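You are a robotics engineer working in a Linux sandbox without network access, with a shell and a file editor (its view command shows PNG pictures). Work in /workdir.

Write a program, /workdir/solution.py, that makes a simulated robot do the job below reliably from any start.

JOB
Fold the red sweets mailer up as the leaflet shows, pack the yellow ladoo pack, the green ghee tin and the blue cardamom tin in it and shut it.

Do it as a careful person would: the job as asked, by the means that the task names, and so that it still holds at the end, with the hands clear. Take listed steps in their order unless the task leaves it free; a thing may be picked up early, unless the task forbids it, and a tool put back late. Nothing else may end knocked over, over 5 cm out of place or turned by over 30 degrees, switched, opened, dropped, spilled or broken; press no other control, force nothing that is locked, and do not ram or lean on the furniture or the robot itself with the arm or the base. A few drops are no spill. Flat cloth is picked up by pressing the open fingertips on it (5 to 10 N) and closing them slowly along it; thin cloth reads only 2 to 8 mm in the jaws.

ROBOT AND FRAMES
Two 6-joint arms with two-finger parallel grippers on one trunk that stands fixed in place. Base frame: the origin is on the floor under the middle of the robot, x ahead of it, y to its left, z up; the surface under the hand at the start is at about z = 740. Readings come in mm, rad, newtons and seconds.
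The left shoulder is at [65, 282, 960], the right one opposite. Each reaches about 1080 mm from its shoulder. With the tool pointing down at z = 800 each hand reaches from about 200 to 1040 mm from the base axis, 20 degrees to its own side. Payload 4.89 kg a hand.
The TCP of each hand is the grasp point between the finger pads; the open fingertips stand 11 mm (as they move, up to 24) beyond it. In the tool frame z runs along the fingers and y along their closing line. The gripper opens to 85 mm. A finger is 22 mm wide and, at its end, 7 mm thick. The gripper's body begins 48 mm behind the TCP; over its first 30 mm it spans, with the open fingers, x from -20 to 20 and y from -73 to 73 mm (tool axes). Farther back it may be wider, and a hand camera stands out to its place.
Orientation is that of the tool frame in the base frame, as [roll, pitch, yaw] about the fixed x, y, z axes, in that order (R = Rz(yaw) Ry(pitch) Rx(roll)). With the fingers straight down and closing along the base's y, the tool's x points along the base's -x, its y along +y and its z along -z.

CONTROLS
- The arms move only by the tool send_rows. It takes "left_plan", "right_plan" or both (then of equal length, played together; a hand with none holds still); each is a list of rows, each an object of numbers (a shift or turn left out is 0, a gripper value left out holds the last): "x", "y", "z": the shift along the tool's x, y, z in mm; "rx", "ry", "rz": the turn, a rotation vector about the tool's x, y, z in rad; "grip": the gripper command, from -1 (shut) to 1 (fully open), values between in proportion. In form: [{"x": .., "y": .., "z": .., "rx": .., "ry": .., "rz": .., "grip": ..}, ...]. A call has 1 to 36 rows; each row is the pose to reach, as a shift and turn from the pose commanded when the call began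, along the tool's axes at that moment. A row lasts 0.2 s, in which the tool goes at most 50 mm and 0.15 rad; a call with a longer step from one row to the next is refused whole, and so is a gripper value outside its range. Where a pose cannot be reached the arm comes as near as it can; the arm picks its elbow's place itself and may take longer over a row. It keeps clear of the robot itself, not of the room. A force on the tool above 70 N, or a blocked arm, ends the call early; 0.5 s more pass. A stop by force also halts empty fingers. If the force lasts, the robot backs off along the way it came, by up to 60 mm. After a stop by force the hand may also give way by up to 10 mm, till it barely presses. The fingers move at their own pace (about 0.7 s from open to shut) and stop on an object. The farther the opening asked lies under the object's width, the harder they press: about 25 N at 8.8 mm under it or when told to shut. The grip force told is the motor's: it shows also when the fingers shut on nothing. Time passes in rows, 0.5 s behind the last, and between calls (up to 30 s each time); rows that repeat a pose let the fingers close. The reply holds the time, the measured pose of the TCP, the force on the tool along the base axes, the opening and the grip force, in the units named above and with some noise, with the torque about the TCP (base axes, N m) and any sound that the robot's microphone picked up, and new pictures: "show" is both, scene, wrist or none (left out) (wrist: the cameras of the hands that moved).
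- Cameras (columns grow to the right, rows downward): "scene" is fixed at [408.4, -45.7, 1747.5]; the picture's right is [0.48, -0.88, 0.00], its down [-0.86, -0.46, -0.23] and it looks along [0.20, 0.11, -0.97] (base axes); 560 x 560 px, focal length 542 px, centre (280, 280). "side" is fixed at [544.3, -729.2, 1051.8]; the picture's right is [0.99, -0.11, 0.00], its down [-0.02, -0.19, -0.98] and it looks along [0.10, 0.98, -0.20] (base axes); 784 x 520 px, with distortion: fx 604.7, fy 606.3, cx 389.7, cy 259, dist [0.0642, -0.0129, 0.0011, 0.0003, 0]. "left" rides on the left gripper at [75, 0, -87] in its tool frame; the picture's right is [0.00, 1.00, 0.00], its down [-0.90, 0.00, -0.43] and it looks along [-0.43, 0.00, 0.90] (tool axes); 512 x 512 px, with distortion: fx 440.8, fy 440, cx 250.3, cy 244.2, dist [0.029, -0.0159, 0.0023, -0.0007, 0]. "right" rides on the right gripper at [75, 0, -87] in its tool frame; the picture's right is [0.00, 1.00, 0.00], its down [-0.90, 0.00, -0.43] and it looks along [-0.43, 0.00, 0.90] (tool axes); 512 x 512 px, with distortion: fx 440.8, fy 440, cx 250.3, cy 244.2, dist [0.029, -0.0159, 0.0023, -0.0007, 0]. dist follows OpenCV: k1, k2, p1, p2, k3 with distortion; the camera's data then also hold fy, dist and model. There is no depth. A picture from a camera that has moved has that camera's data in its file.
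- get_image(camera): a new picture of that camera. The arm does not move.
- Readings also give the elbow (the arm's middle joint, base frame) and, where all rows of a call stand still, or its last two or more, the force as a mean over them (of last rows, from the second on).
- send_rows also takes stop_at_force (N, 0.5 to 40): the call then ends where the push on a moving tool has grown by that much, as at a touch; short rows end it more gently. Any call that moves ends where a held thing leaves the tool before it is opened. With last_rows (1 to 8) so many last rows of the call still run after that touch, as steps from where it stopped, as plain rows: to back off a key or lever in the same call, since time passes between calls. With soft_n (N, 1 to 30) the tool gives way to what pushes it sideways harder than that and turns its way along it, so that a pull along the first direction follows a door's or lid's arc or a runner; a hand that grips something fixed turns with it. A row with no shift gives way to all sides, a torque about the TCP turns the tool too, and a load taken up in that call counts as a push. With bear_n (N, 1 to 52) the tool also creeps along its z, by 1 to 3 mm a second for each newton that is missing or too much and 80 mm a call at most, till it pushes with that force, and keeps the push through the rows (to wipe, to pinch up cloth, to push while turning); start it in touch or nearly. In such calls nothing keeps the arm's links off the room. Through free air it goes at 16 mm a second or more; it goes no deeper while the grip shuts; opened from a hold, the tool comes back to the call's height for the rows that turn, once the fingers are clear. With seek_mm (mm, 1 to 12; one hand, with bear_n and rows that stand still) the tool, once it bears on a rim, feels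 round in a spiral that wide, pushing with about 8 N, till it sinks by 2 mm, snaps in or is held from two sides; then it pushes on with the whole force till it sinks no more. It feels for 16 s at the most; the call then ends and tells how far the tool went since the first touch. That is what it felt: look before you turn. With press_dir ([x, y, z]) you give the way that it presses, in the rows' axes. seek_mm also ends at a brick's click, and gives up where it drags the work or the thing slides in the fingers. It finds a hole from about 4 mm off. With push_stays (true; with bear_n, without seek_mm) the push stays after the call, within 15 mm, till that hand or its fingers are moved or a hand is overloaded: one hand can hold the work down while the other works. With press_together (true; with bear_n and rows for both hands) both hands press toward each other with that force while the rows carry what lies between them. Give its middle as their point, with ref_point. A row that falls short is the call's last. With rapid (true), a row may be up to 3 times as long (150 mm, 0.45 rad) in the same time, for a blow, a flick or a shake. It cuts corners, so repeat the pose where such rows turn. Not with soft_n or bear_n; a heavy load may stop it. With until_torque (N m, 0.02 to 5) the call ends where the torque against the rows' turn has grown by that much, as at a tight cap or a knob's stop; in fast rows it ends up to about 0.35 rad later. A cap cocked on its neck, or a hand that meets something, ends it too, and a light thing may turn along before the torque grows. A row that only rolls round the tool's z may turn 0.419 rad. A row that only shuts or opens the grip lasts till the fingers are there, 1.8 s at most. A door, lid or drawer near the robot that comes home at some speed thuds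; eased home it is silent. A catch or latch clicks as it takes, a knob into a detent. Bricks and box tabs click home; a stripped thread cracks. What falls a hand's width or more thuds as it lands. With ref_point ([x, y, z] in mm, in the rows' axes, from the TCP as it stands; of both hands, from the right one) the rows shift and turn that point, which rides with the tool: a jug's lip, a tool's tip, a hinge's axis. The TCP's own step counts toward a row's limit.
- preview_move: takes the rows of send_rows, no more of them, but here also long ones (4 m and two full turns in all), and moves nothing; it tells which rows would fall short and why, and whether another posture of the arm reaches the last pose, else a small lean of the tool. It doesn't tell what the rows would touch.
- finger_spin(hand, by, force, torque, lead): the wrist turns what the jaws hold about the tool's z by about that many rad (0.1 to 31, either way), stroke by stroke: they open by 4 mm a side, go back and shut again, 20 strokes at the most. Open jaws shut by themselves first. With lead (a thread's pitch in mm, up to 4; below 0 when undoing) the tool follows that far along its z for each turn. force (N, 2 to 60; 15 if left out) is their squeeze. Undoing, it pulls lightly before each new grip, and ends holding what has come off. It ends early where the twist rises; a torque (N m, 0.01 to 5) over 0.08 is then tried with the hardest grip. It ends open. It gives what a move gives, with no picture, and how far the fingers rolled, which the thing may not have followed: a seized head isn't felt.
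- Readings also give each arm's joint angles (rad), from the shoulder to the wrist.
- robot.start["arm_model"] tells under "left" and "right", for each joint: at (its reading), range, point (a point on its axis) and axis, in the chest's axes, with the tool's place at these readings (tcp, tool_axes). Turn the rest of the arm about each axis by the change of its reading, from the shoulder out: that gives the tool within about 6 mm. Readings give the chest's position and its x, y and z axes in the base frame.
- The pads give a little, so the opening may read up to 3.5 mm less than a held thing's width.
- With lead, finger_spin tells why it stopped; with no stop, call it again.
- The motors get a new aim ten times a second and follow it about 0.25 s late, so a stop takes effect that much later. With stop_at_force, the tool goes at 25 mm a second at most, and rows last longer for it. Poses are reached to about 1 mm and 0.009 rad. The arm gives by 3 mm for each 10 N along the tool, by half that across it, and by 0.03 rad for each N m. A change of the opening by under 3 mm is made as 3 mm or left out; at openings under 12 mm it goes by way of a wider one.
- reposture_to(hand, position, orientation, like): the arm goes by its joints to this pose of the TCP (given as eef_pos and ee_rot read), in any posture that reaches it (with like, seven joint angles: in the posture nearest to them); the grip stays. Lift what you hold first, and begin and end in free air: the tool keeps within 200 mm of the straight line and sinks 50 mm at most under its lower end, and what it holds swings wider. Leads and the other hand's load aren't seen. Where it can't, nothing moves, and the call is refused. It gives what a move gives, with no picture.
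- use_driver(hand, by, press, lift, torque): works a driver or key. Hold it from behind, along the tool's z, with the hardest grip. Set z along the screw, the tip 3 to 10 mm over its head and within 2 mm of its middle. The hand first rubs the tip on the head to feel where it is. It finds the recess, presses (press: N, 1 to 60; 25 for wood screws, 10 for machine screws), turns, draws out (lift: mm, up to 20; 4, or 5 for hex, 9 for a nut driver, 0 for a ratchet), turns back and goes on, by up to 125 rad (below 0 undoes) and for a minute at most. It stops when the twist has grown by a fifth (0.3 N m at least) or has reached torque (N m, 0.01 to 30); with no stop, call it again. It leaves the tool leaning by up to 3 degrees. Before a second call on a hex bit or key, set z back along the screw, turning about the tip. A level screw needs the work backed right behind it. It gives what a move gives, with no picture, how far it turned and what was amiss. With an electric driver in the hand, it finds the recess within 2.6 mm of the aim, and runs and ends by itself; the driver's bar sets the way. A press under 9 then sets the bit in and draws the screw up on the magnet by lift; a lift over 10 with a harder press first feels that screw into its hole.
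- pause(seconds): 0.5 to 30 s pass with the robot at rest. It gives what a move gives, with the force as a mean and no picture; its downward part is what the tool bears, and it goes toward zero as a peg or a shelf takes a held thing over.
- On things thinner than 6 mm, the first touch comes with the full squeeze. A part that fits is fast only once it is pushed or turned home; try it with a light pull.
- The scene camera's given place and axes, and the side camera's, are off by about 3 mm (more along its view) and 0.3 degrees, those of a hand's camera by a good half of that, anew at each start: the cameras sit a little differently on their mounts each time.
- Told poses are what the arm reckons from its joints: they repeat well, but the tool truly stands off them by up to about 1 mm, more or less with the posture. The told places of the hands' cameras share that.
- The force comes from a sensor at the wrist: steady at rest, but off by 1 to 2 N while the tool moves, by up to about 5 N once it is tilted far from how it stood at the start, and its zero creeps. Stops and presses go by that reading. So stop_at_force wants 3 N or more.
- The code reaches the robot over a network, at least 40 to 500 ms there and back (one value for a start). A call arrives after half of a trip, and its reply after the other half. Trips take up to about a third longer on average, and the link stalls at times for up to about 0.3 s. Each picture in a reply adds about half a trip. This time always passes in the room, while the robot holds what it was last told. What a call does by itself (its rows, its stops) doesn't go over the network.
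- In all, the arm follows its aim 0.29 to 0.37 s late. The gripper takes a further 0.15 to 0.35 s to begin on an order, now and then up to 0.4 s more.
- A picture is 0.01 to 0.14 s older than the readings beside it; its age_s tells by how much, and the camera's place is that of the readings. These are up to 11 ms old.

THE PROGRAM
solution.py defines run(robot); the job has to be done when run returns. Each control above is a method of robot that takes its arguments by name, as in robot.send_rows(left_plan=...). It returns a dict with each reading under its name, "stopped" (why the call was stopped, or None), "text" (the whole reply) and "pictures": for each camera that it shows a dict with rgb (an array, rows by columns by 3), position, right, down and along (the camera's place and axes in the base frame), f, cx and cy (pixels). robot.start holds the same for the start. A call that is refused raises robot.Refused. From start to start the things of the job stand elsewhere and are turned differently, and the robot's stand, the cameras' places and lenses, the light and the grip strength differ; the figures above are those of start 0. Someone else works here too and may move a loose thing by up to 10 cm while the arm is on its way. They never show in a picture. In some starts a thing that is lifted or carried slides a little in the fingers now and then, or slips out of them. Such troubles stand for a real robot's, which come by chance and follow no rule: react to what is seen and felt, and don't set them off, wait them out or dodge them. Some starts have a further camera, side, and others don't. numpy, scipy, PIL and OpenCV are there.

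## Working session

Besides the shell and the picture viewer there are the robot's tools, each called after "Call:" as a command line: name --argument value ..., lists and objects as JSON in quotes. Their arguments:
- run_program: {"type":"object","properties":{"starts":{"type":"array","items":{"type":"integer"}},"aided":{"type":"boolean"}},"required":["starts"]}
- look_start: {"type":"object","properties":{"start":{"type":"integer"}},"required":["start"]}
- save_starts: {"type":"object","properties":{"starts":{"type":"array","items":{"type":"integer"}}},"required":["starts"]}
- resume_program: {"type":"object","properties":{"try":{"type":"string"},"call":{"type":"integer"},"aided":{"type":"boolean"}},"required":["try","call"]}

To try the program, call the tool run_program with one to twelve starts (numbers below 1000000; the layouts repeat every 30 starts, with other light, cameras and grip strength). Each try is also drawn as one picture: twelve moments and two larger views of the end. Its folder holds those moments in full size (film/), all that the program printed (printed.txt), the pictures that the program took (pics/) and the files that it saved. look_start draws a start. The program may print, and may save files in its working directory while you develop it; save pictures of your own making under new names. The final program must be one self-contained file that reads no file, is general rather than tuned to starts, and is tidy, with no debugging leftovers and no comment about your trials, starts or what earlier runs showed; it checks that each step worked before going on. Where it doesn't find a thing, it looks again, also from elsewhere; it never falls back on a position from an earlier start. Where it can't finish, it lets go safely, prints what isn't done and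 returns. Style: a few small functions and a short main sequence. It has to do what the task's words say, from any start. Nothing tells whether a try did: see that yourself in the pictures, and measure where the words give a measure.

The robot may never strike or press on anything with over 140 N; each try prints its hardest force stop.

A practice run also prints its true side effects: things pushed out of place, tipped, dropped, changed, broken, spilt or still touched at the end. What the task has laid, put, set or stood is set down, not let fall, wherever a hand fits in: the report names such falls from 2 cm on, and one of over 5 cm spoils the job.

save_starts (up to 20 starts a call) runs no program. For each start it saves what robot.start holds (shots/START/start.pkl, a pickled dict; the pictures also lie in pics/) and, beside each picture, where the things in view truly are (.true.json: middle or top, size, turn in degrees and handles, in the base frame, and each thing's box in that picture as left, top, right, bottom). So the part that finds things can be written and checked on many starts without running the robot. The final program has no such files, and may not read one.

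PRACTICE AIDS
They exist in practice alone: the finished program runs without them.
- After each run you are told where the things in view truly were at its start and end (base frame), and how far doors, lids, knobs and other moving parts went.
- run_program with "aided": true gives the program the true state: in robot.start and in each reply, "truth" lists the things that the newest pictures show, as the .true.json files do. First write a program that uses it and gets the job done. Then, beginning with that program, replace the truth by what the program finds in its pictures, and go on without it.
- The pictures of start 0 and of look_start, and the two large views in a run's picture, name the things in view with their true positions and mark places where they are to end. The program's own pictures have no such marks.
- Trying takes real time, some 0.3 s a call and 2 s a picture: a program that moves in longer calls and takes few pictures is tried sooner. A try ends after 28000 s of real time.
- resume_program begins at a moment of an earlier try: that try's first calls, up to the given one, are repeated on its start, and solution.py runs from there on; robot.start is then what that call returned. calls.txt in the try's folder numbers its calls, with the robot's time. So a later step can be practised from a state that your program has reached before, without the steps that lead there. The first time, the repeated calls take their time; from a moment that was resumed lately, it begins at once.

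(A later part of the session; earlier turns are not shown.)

```bash
cd /workdir && cat mk.sh && wc -l src/*.py dev/*.py && cat src/a_core.py
```

```text
#!/bin/bash
cat src/*.py dev/dbg.py "$@" > solution.py; python3 -m py_compile solution.py; date
  168 src/a_core.py
  178 src/b1_see.py
   47 src/b2_place.py
  220 src/c_fold.py
   23 src/d_pack.py
   94 src/e_lid.py
   42 dev/arm.py
    9 dev/cam.py
   12 dev/crops.py
   20 dev/cstat.py
   36 dev/dbg.py
   86 dev/dry.py
   23 dev/dry4.py
   18 dev/dry5.py
   22 dev/e1.py
   33 dev/e2.py
   32 dev/e3.py
   50 dev/e4.py
   20 dev/e5.py
   16 dev/keep.py
  107 dev/lib.py
   43 dev/m1.py
   14 dev/m2.py
   10 dev/m3.py
   48 dev/m4.py
   14 dev/search.py
   12 dev/tv1.py
   18 dev/tv2.py
   25 dev/tv3.py
   15 dev/tv4.py
   25 dev/tv5.py
   28 dev/tv6.py
 1508 total
"""Fold the red sweets mailer, pack the three goods in it and shut it.

Lengths are in mm, angles in degrees, forces in N. The mailer's frame has its
origin on the board under the middle of the floor panel, X toward the lid,
Y to the left and Z up. A side is +1 (left) or -1 (right).
"""
import re
from collections import namedtuple

import cv2
import numpy as np
from scipy.ndimage import map_coordinates
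from scipy.optimize import least_squares
from scipy.spatial.transform import Rotation

LEFT, RIGHT = 1, -1
HAND = {LEFT: "left", RIGHT: "right"}
X, Y, Z = np.eye(3)
OPEN = 85.0
STIFFNESS = 3.2      # N per mm of an arm that pushes on something rigid

Pose = namedtuple("Pose", "p R gap")


class GiveUp(Exception):
    """The job can't be finished."""


def sin(deg):
    return np.sin(np.radians(deg))


def cos(deg):
    return np.cos(np.radians(deg))


def unit(v):
    return np.asarray(v, float) / np.linalg.norm(v)


def turn(axis, deg):
    return Rotation.from_rotvec(unit(axis) * np.radians(deg)).as_matrix()


def wrap(deg, period=360):
    return (deg + period / 2) % period - period / 2


def tool_axes(camera=-X, toward=X, lean=0.0):
    """Fingers down, hand camera on the given side, wrist leaning toward a direction."""
    return turn(np.cross(Z, toward), lean) @ np.column_stack([camera, np.cross(-Z, camera), -Z])


def fingertip(gap, finger=0):
    """In the tool frame: the inner edge of a fingertip (+1, -1), or the middle between both (0)."""
    return np.array([0, finger * gap / 2, np.sqrt(57.15 ** 2 - (gap / 2 - 5.5) ** 2) - 32.4])


def shifted(pose, by):
    return pose._replace(p=pose.p + by)


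class Frame:
    """An upright frame, given in the base frame."""

    def __init__(self, origin, yaw):
        self.origin, self.yaw, self.R = np.array(origin, float), yaw, turn(Z, yaw)

    def world(self, points):
        return np.asarray(points, float) @ self.R.T + self.origin

    def local(self, points):
        return (np.asarray(points, float) - self.origin) @ self.R

    def pose(self, point, axes, gap=0.0, part=None):
        """The hand's pose that puts a part of it (by default its tips) at a point."""
        R = self.R @ axes
        return Pose(self.world(point) - R @ (fingertip(gap) if part is None else part), R, gap)


class Arms:
    """Sends paths of absolute poses and keeps track of what was commanded."""

    def __init__(self, robot):
        self.robot, self.reply = robot, robot.start
        self.aim = {s: self.pose(s) for s in HAND}

    def pose(self, side):
        read = lambda name: self.reply[f"{HAND[side]}_{name}"]
        return Pose(np.array(read("eef_pos"), float), Rotation.from_euler("xyz", read("ee_rot")).as_matrix(),
                    float(np.clip(read("finger_gap"), 0, OPEN)))

    def force(self, side):
        name = HAND[side]
        return np.array(self.reply.get(f"{name}_mean force", self.reply[f"{name}_contact_force"]), float)

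    def _steps(self, paths, step):
        """Cut the paths into rows of the same number for all hands."""
        rows = {s: [self.aim[s]] for s in paths}
        for goals in zip(*paths.values()):
            legs = {s: (rows[s][-1], b, Rotation.from_matrix(rows[s][-1].R.T @ b.R)) for s, b in zip(paths, goals)}
            n = max(int(max(np.linalg.norm(b.p - a.p) / step, spin.magnitude() / 0.14) - 1e-3) + 1
                    for a, b, spin in legs.values())
            for s, (a, b, spin) in legs.items():
                rows[s] += [Pose(a.p + (b.p - a.p) * k / n, a.R @ Rotation.from_rotvec(spin.as_rotvec() * k / n).as_matrix(), b.gap)
                            for k in range(1, n + 1)]
        return {s: r[1:] for s, r in rows.items()}

    def _plan(self, side, poses):
        p, R, _ = self.aim[side]
        return [dict(zip(("x", "y", "z", "rx", "ry", "rz", "grip"), map(float, (
            *R.T @ (q.p - p), *Rotation.from_matrix(R.T @ q.R).as_rotvec(), 2 * q.gap / OPEN - 1)))) for q in poses]

    def move(self, paths, step=10, wait=0, carrying=False, **options):
        """Follow {side: [poses]} at step mm a row, then stand for wait rows. True if nothing stopped it."""
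        rows = {s: r + r[-1:] * wait for s, r in self._steps(paths, step).items()}
        while any(rows.values()):
            part = {s: r[:36] for s, r in rows.items()}
            self.reply = self.robot.send_rows(**{f"{HAND[s]}_plan": self._plan(s, r) for s, r in part.items()}, **options)
            stop = self.reply["stopped"]
            if "out of reach" in self.reply["text"]:
                self.aim.update({s: self.pose(s) for s in part})
                raise GiveUp("a hand can't reach its place")
            for s, r in part.items():
                self.aim[s] = self.pose(s)._replace(gap=r[-1].gap) if stop or "bear_n" in options else r[-1]
            if stop and (carrying or "left the tool" not in stop):
                return False
            done = int(re.search(r"stopped in row (\d+)", self.reply["text"]).group(1)) if stop else 36
            rows = {s: r[done:] for s, r in rows.items()}
            if stop and any(rows.values()):
                rows = self._steps(rows, step)
        return True

    def travel(self, paths, step=45, wait=1):
        """Move through free air, and take up from the pose that was reached."""
        if not self.move(paths, step, wait):
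            raise GiveUp(f"a hand was stopped on its way ({self.reply['stopped']})")
        for s in paths:
            self.aim[s] = self.pose(s)._replace(gap=self.aim[s].gap)

    def hop(self, goals, height, wait=1):
        """Bring hands to {side: pose}: straight up to a height of the TCP, across, and straight down."""
        above = lambda pose: shifted(pose, Z * max(0, height - pose.p[2]))
        heading = lambda pose: np.degrees(np.arctan2(-pose.R[1, 0], -pose.R[0, 0]))
        paths = {s: [above(self.aim[s]), above(goal), goal] for s, goal in goals.items()}
        if any(abs(heading(a) - heading(b)) > 150 for a, b, _ in paths.values()):    # roll away from the wrist's limit
            paths = {s: [a, Pose((a.p + b.p) / 2, tool_axes(), b.gap), b, c] for s, (a, b, c) in paths.items()}
        self.travel(paths, wait=wait)

    def touch(self, side, way, force=3.0, step=1.5):
        """Move by a vector until the hand meets something. True if it did."""
        return not self.move({side: [shifted(self.aim[side], way)]}, step, stop_at_force=force)

    def lean_on(self, side, direction, force, idle, first, tries=7):
        """Step along a direction until the hand, at rest, pushes with about a force. Returns the push."""
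        step = first
        for _ in range(tries):
            self.move({side: [shifted(self.aim[side], step * direction)]}, wait=2)
            push = (idle - self.force(side)) @ direction
            if abs(push - force) < 1:
                break
            step = min(1.5, (force - push) / STIFFNESS)
        return push

    def bear(self, side, direction, force, path=None, step=10, wait=0, **options):
        """Push with a force along a direction, standing still or following a path."""
        along = self.aim[side].R.T @ direction
        self.move({side: path or [self.aim[side]]}, step, wait, bear_n=force, press_dir=along.tolist(), **options)
```

```bash
cd /workdir && cat src/b1_see.py src/b2_place.py
```

```text
# ---------------------------------------------------------------- seeing

TABLE, BOARD = 740.0, 752.0      # heights of their tops
BOARD_HALF = np.array([220, 340])
RED, YELLOW = -0.28, 0.42        # limits on View.green
GRID = np.stack(np.broadcast_arrays(*np.ix_(np.arange(100, 1150, 3.0), np.arange(-600, 750, 3.0)), BOARD), -1)
# The left half of the flat blank's outline, from the front wall round to the tuck flap.
BLANK = np.array([(-122, 0), (-122, 90), (-119.5, 92), (-117.5, 119.5), (-103.5, 144.5), (-60, 144.5), (-60, 156), (-55.7, 158),
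                  (-52.7, 223.6), (52.7, 223.6), (55.7, 158), (60, 156), (60, 144.5), (103.5, 144.5), (117.5, 119.5), (119.5, 90),
                  (124, 87), (129.5, 100), (147, 119), (172, 135.3), (210, 135.3), (229, 82), (237, 82), (237, 76.7), (274, 76.7),
                  (286, 70.5), (292.5, 57), (292.5, 0)])


def outline(corners, height, sides=(1, -1)):
    """Points along one half of an outline and its mirror image: rows of X, Y, height and outward normal."""
    rows = [(*(a + (b - a) * t), height, *unit((a[1] - b[1], b[0] - a[0])))
            for a, b in zip(corners, corners[1:]) for n in [np.linalg.norm(b - a)] for t in np.arange(2, n - 1, 3) / n]
    return np.vstack([np.array(rows) * (1, s, 1, 1, s) for s in sides])


FLAT = outline(BLANK, 3)
SIDE_FLAPS = outline(BLANK[7:11], 3)
TRAY = outline(np.array([(-60.5, 16), (-60.5, 94.7), (55, 94.7)]), 65)


class View:
    """A picture of a hand's camera, as two colour contrasts that don't depend on brightness."""

    def __init__(self, picture, mount):
        self.picture, self.mount = picture, mount
        r, g, b = np.log(cv2.GaussianBlur(picture["rgb"].astype("f4"), (0, 0), 0.8) + 3).transpose(2, 0, 1)
        self.green, self.warm, self.tint = 2 * g - r - b, r - b, r - g
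        self.clear = np.ones(g.shape, bool)
        self.clear[295:, :135] = self.clear[295:, 375:] = False     # the open fingers
        red = (self.green < RED).astype("u1")
        self.to_edge = np.where(red, 0.5 - cv2.distanceTransform(red, cv2.DIST_L2, 0),
                                cv2.distanceTransform(1 - red, cv2.DIST_L2, 0) - 0.5)

    def pixels(self, points):
        cam = self.picture
        ray = (points - cam["position"]) @ np.array([cam["right"], cam["down"], cam["along"]]).T
        ray = ray + self.mount[:3] + np.cross(self.mount[3:] / 1000, ray)
        x, y = ray[..., 0] / ray[..., 2], ray[..., 1] / ray[..., 2]
        k1, k2, p1, p2, k3 = cam["dist"]
        r2 = np.minimum(x * x + y * y, 1)
        gain = 1 + r2 * (k1 + r2 * (k2 + r2 * k3))
        x, y = x * gain + 2 * p1 * x * y + p2 * (r2 + 2 * x * x), y * gain + p1 * (r2 + 2 * y * y) + 2 * p2 * x * y
        return np.stack([cam["f"] * x + cam["cx"], cam["fy"] * y + cam["cy"]], -1)

    def on_level(self, pixels, z):
        """Roughly where the rays of some pixels meet a level."""
        cam = self.picture
        rays = (pixels - (cam["cx"], cam["cy"])) / cam["f"] @ [cam["right"], cam["down"]] + cam["along"]
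        return cam["position"][:2] + rays[:, :2] / rays[:, 2:] * (z - cam["position"][2])

    def at(self, image, points, outside=0.0):
        """The values of an image of this view where it shows some points."""
        u, v = np.moveaxis(self.pixels(points), -1, 0)
        return map_coordinates(np.where(self.clear, image, outside).astype(float), [v, u], order=1, cval=outside)


def best_match(chart, corners, yaws):
    """The frame at which a polygon best parts a chart over GRID into positive inside and negative outside."""
    best = -np.inf, None
    for yaw in yaws:
        turned = corners @ turn(Z, yaw)[:2, :2].T / 3
        low = np.floor(turned.min(0)) - 6
        shape = np.zeros((turned.max(0) - low + 7).astype(int), "u1")
        cv2.fillPoly(shape, [np.round(turned - low).astype(int)[:, ::-1]], 1)
        band = np.ones((11, 11), "u1")
        model = 2.0 * shape - cv2.dilate(shape, band) - cv2.erode(shape, band)
        score = cv2.matchTemplate(chart.astype("f4"), (model / abs(model).sum()).astype("f4"), cv2.TM_CCORR)
        spot = np.unravel_index(score.argmax(), score.shape)
        best = max(best, (score.max(), Frame(GRID[tuple((spot - low).astype(int))], yaw)), key=lambda b: b[0])
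    return best


def find_blank(views):
    chart = np.sign(sum(v.at(np.sign(RED - v.green), GRID) for v in views))
    score, box = best_match(chart, np.vstack([BLANK, BLANK[::-1] * (1, -1)]), range(-180, 180, 3))
    log("blank", score * 100)
    return fit_mailer(views, box, FLAT) if score > 0.5 else None


def find_board(views):
    """The board is the paler one of the two woods."""
    chart = 0
    for v in views:
        wood = v.at((v.green > -0.1) & (v.green < 0.33) & (v.warm > 0.15), GRID) > 0.99
        tint = v.at(v.tint, GRID) * wood
        around = cv2.blur(tint, (21, 21)) / (cv2.blur(1.0 * wood, (21, 21)) + 1e-6)
        chart = chart + np.clip((around - tint) * wood * 25, -1, 1)
    score, board = best_match(chart, BOARD_HALF * [(1, 1), (1, -1), (-1, -1), (-1, 1)], range(-12, 13))
    log("board", score * 100)
    return board if score > 0.1 else None


def fit_mailer(views, guess, edges, calibrate=False):
    """Fit the mailer's frame to the borders of red in some views; None if too little of it fits.

    With calibrate, the views are of one camera, and its mount is corrected too."""
    def misses(values, scale):
        box = Frame((*values[:2], BOARD), values[2])
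        if calibrate:
            views[0].mount[:] = values[3:]
        off = np.concatenate([v.at(v.to_edge, box.world(p)) for v, p in zip(views, points)])
        return np.concatenate([np.tanh(off / scale) * scale, values[3:]])

    points, normals = [], []
    for v in views:
        facing = ((guess.local(v.picture["position"])[:2] - edges[:, :2]) * edges[:, 3:]).sum(1) > 0
        rim = np.column_stack([edges[:, :2], np.where(facing, 0, edges[:, 2])])
        shown = v.at(v.clear, guess.world(rim)) > 0.5
        points.append(rim[shown])
        normals += list(edges[shown, 3:])
    values = np.array([*guess.origin[:2], guess.yaw] + [0.0] * 6 * calibrate)
    for scale in (15, 5, 1.5):
        values = least_squares(misses, values, args=(scale,)).x
    fits = abs(misses(values, 15)[:len(normals)]) < 1.5
    log("fit", fits.mean() * 100, (np.array(normals)[fits] ** 2).sum(0))
    found = fits.mean() > 0.35 and (np.array(normals)[fits] ** 2).sum(0).min() > 15
    return Frame((*values[:2], BOARD), values[2]) if found else None


# A thing to pack: its size, whether it is a tin, its place in the tray and the side of the hand camera there.
Good = namedtuple("Good", "name size round place camera")
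GOODS = (Good("yellow ladoo pack", np.array([88, 46, 36]), False, (3, -3), -X),
         Good("green ghee tin", np.array([46, 46, 36]), True, (0, 48.5), -Y),
         Good("blue cardamom tin", np.array([40, 40, 30]), True, (0, -51.5), -Y))
Solid = namedtuple("Solid", "middle axes")
AROUND = np.array([(cos(a), sin(a)) for a in range(0, 360, 10)])


def silhouette(view, board, good):
    """The patch of a good's colour and size on or near the board: its hull in pixels, its middle and its turn."""
    if "blue" in good.name:      # its label and its bare lid are both cooler than the board
        on_board = board.world([(x, y, 0) for x in range(-210, 220, 10) for y in range(-330, 340, 10)])
        green, warm = view.at(view.green, on_board, 9), view.at(view.warm, on_board)
        colour = view.warm < np.median(np.append(warm[(green > -0.1) & (green < 0.33)], 0.4)) - 0.12
    else:
        colour = view.green > YELLOW
    mask = cv2.morphologyEx((colour & view.clear).astype("u1"), cv2.MORPH_OPEN, np.ones((3, 3), "u1"))
    near = int(4 * view.picture["f"] / (view.picture["position"][2] - BOARD)) * 2 + 1
    mask = cv2.morphologyEx(mask, cv2.MORPH_CLOSE, np.ones((near, near), "u1"))
    for patch in sorted(cv2.findContours(mask, cv2.RETR_EXTERNAL, cv2.CHAIN_APPROX_SIMPLE)[0], key=cv2.contourArea)[::-1]:
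        hull = cv2.convexHull(patch)[:, 0]
        middle, (a, b), yaw = cv2.minAreaRect(view.on_level(hull, BOARD + 22).astype("f4"))
        if (0.8 < max(a, b) / good.size[0] < 1.55 and 0.75 < min(a, b) / good.size[2] < 2.1
                and (abs(board.local((*middle, BOARD))[:2]) < BOARD_HALF + 130).all()):
            return hull, np.array([*middle, BOARD + good.size[2] / 2]), yaw + 90 * (b > a)
    return None


def fit_good(views, board, good):
    """Fit a good's shape to its silhouettes in two views; None if they don't show one and the same thing."""
    seen = [silhouette(v, board, good) for v in views]
    if not all(seen):
        return None
    rim = AROUND if good.round else [(1, 1), (1, -1), (-1, 1), (-1, -1)]
    shape = np.array([(x, y, z) for x, y in rim for z in (1, -1)]) * good.size / 2
    extent = lambda pixels: (pixels @ AROUND.T).max(0)

    def misses(values, axes):
        points = values[:3] + shape @ (Rotation.from_rotvec(values[3:] / 50).as_matrix() @ axes).T
        return np.concatenate([extent(v.pixels(points)) - extent(s[0]) for v, s in zip(views, seen)] + [values[3:] / 20])

    _, middle, yaw = seen[-1]
    fit, axes = min(((least_squares(misses, [*middle, 0, 0, 0], loss="soft_l1", args=(axes,)), axes)
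                     for roll in (0, -30, 30, 90) for axes in [turn(Z, yaw) @ turn(X, roll)]), key=lambda f: f[0].cost)
    middle, axes = fit.x[:3], Rotation.from_rotvec(fit.x[3:] / 50).as_matrix() @ axes
    up = axes[2, 2]
    if good.round and abs(up) < 0.5:      # it lies on its side, and its lid is warmer than its label
        ends = [middle + good.size[0] / 2 * Z + end * axes[:, 2] * np.arange(5, 14)[:, None] for end in (1, -1)]
        up = np.subtract(*(sum(v.at(v.tint, end).mean() for v in views) for end in ends))
    log("good", float(np.abs(fit.fun).mean()) * 10)
    return Solid(middle, axes if up > 0 else axes @ turn(X, 180)) if np.abs(fit.fun).mean() < 4 else None


# ---------------------------------------------------------------- laying the blank square

SHOULDER = {s: np.array([60, s * 420]) for s in HAND}


def between(start, end, part):
    """The blank's frame part of the way from one place to another, turning about its middle."""
    yaw = start.yaw + part * wrap(end.yaw - start.yaw)
    middle = (1 - part) * start.world(60 * X) + part * end.world(60 * X)
    return Frame(middle - turn(Z, yaw) @ (60 * X), yaw)


def plan_stroke(start, end):
    """Choose how far to slide the blank in one go, and in which corner of its outline the left fingertip goes."""
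    def worth(stroke):
        way, corner = stroke
        tips = {s: np.array([box.world(s * corner * (71, 149, 0))[:2] for box in way]) for s in HAND}
        reach = max(np.linalg.norm(tips[s] - SHOULDER[s], axis=1).max() for s in HAND)
        apart = min(np.linalg.norm(tips[s] + t * (SHOULDER[s] - tips[s]) - tips[-s], axis=1).min()
                    for s in HAND for t in np.linspace(0, 1, 20))
        swing = way[-1].yaw - start.yaw
        on_ears = corner[0] * corner[1] * swing < -5      # the tips would only glance along the ears' ends
        part = (abs(swing) + np.linalg.norm(way[-1].origin - start.origin)) / 100
        return part * (0.3 if on_ears else 1) - reach / 1e4 - max(0, reach - 905, 70 - apart, abs(swing) - 65)

    ways = [[between(start, end, p) for p in np.linspace(0, part, 13)] for part in (1, 0.75, 0.5, 0.35, 0.2)]
    return max(((way, np.array([x, y, 0])) for way in ways for x in (1, -1) for y in (1, -1)), key=worth)


def slide_blank(arms, start, end):
    """Catch the flat blank between two fingertips in opposite corners of its outline, and slide it toward a place."""
    way, corner = plan_stroke(start, end)
    log("corner", corner, way[0].yaw, way[-1].yaw)
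    axes = tool_axes(-X if cos(way[6].yaw) > 0 else X)

    def at(box, side, play=1.5, z=0.3):
        return box.pose(side * corner * (71 + play, 149.2 + play, 0) + z * Z, axes)

    arms.hop({s: at(start, s, 9, 12) for s in HAND}, BOARD + CLEAR, wait=2)
    arms.move({s: [at(start, s, 9)] * 2 + [at(start, s)] for s in HAND}, step=5, wait=1)
    tell("caught")
    arms.move({s: [at(box, s) for box in way] for s in HAND}, wait=2)
    tell("slid")
    arms.travel({s: [at(way[-1], s, 5), at(way[-1], s, 5, 40)] for s in HAND}, step=15, wait=0)
    return way[-1]
```

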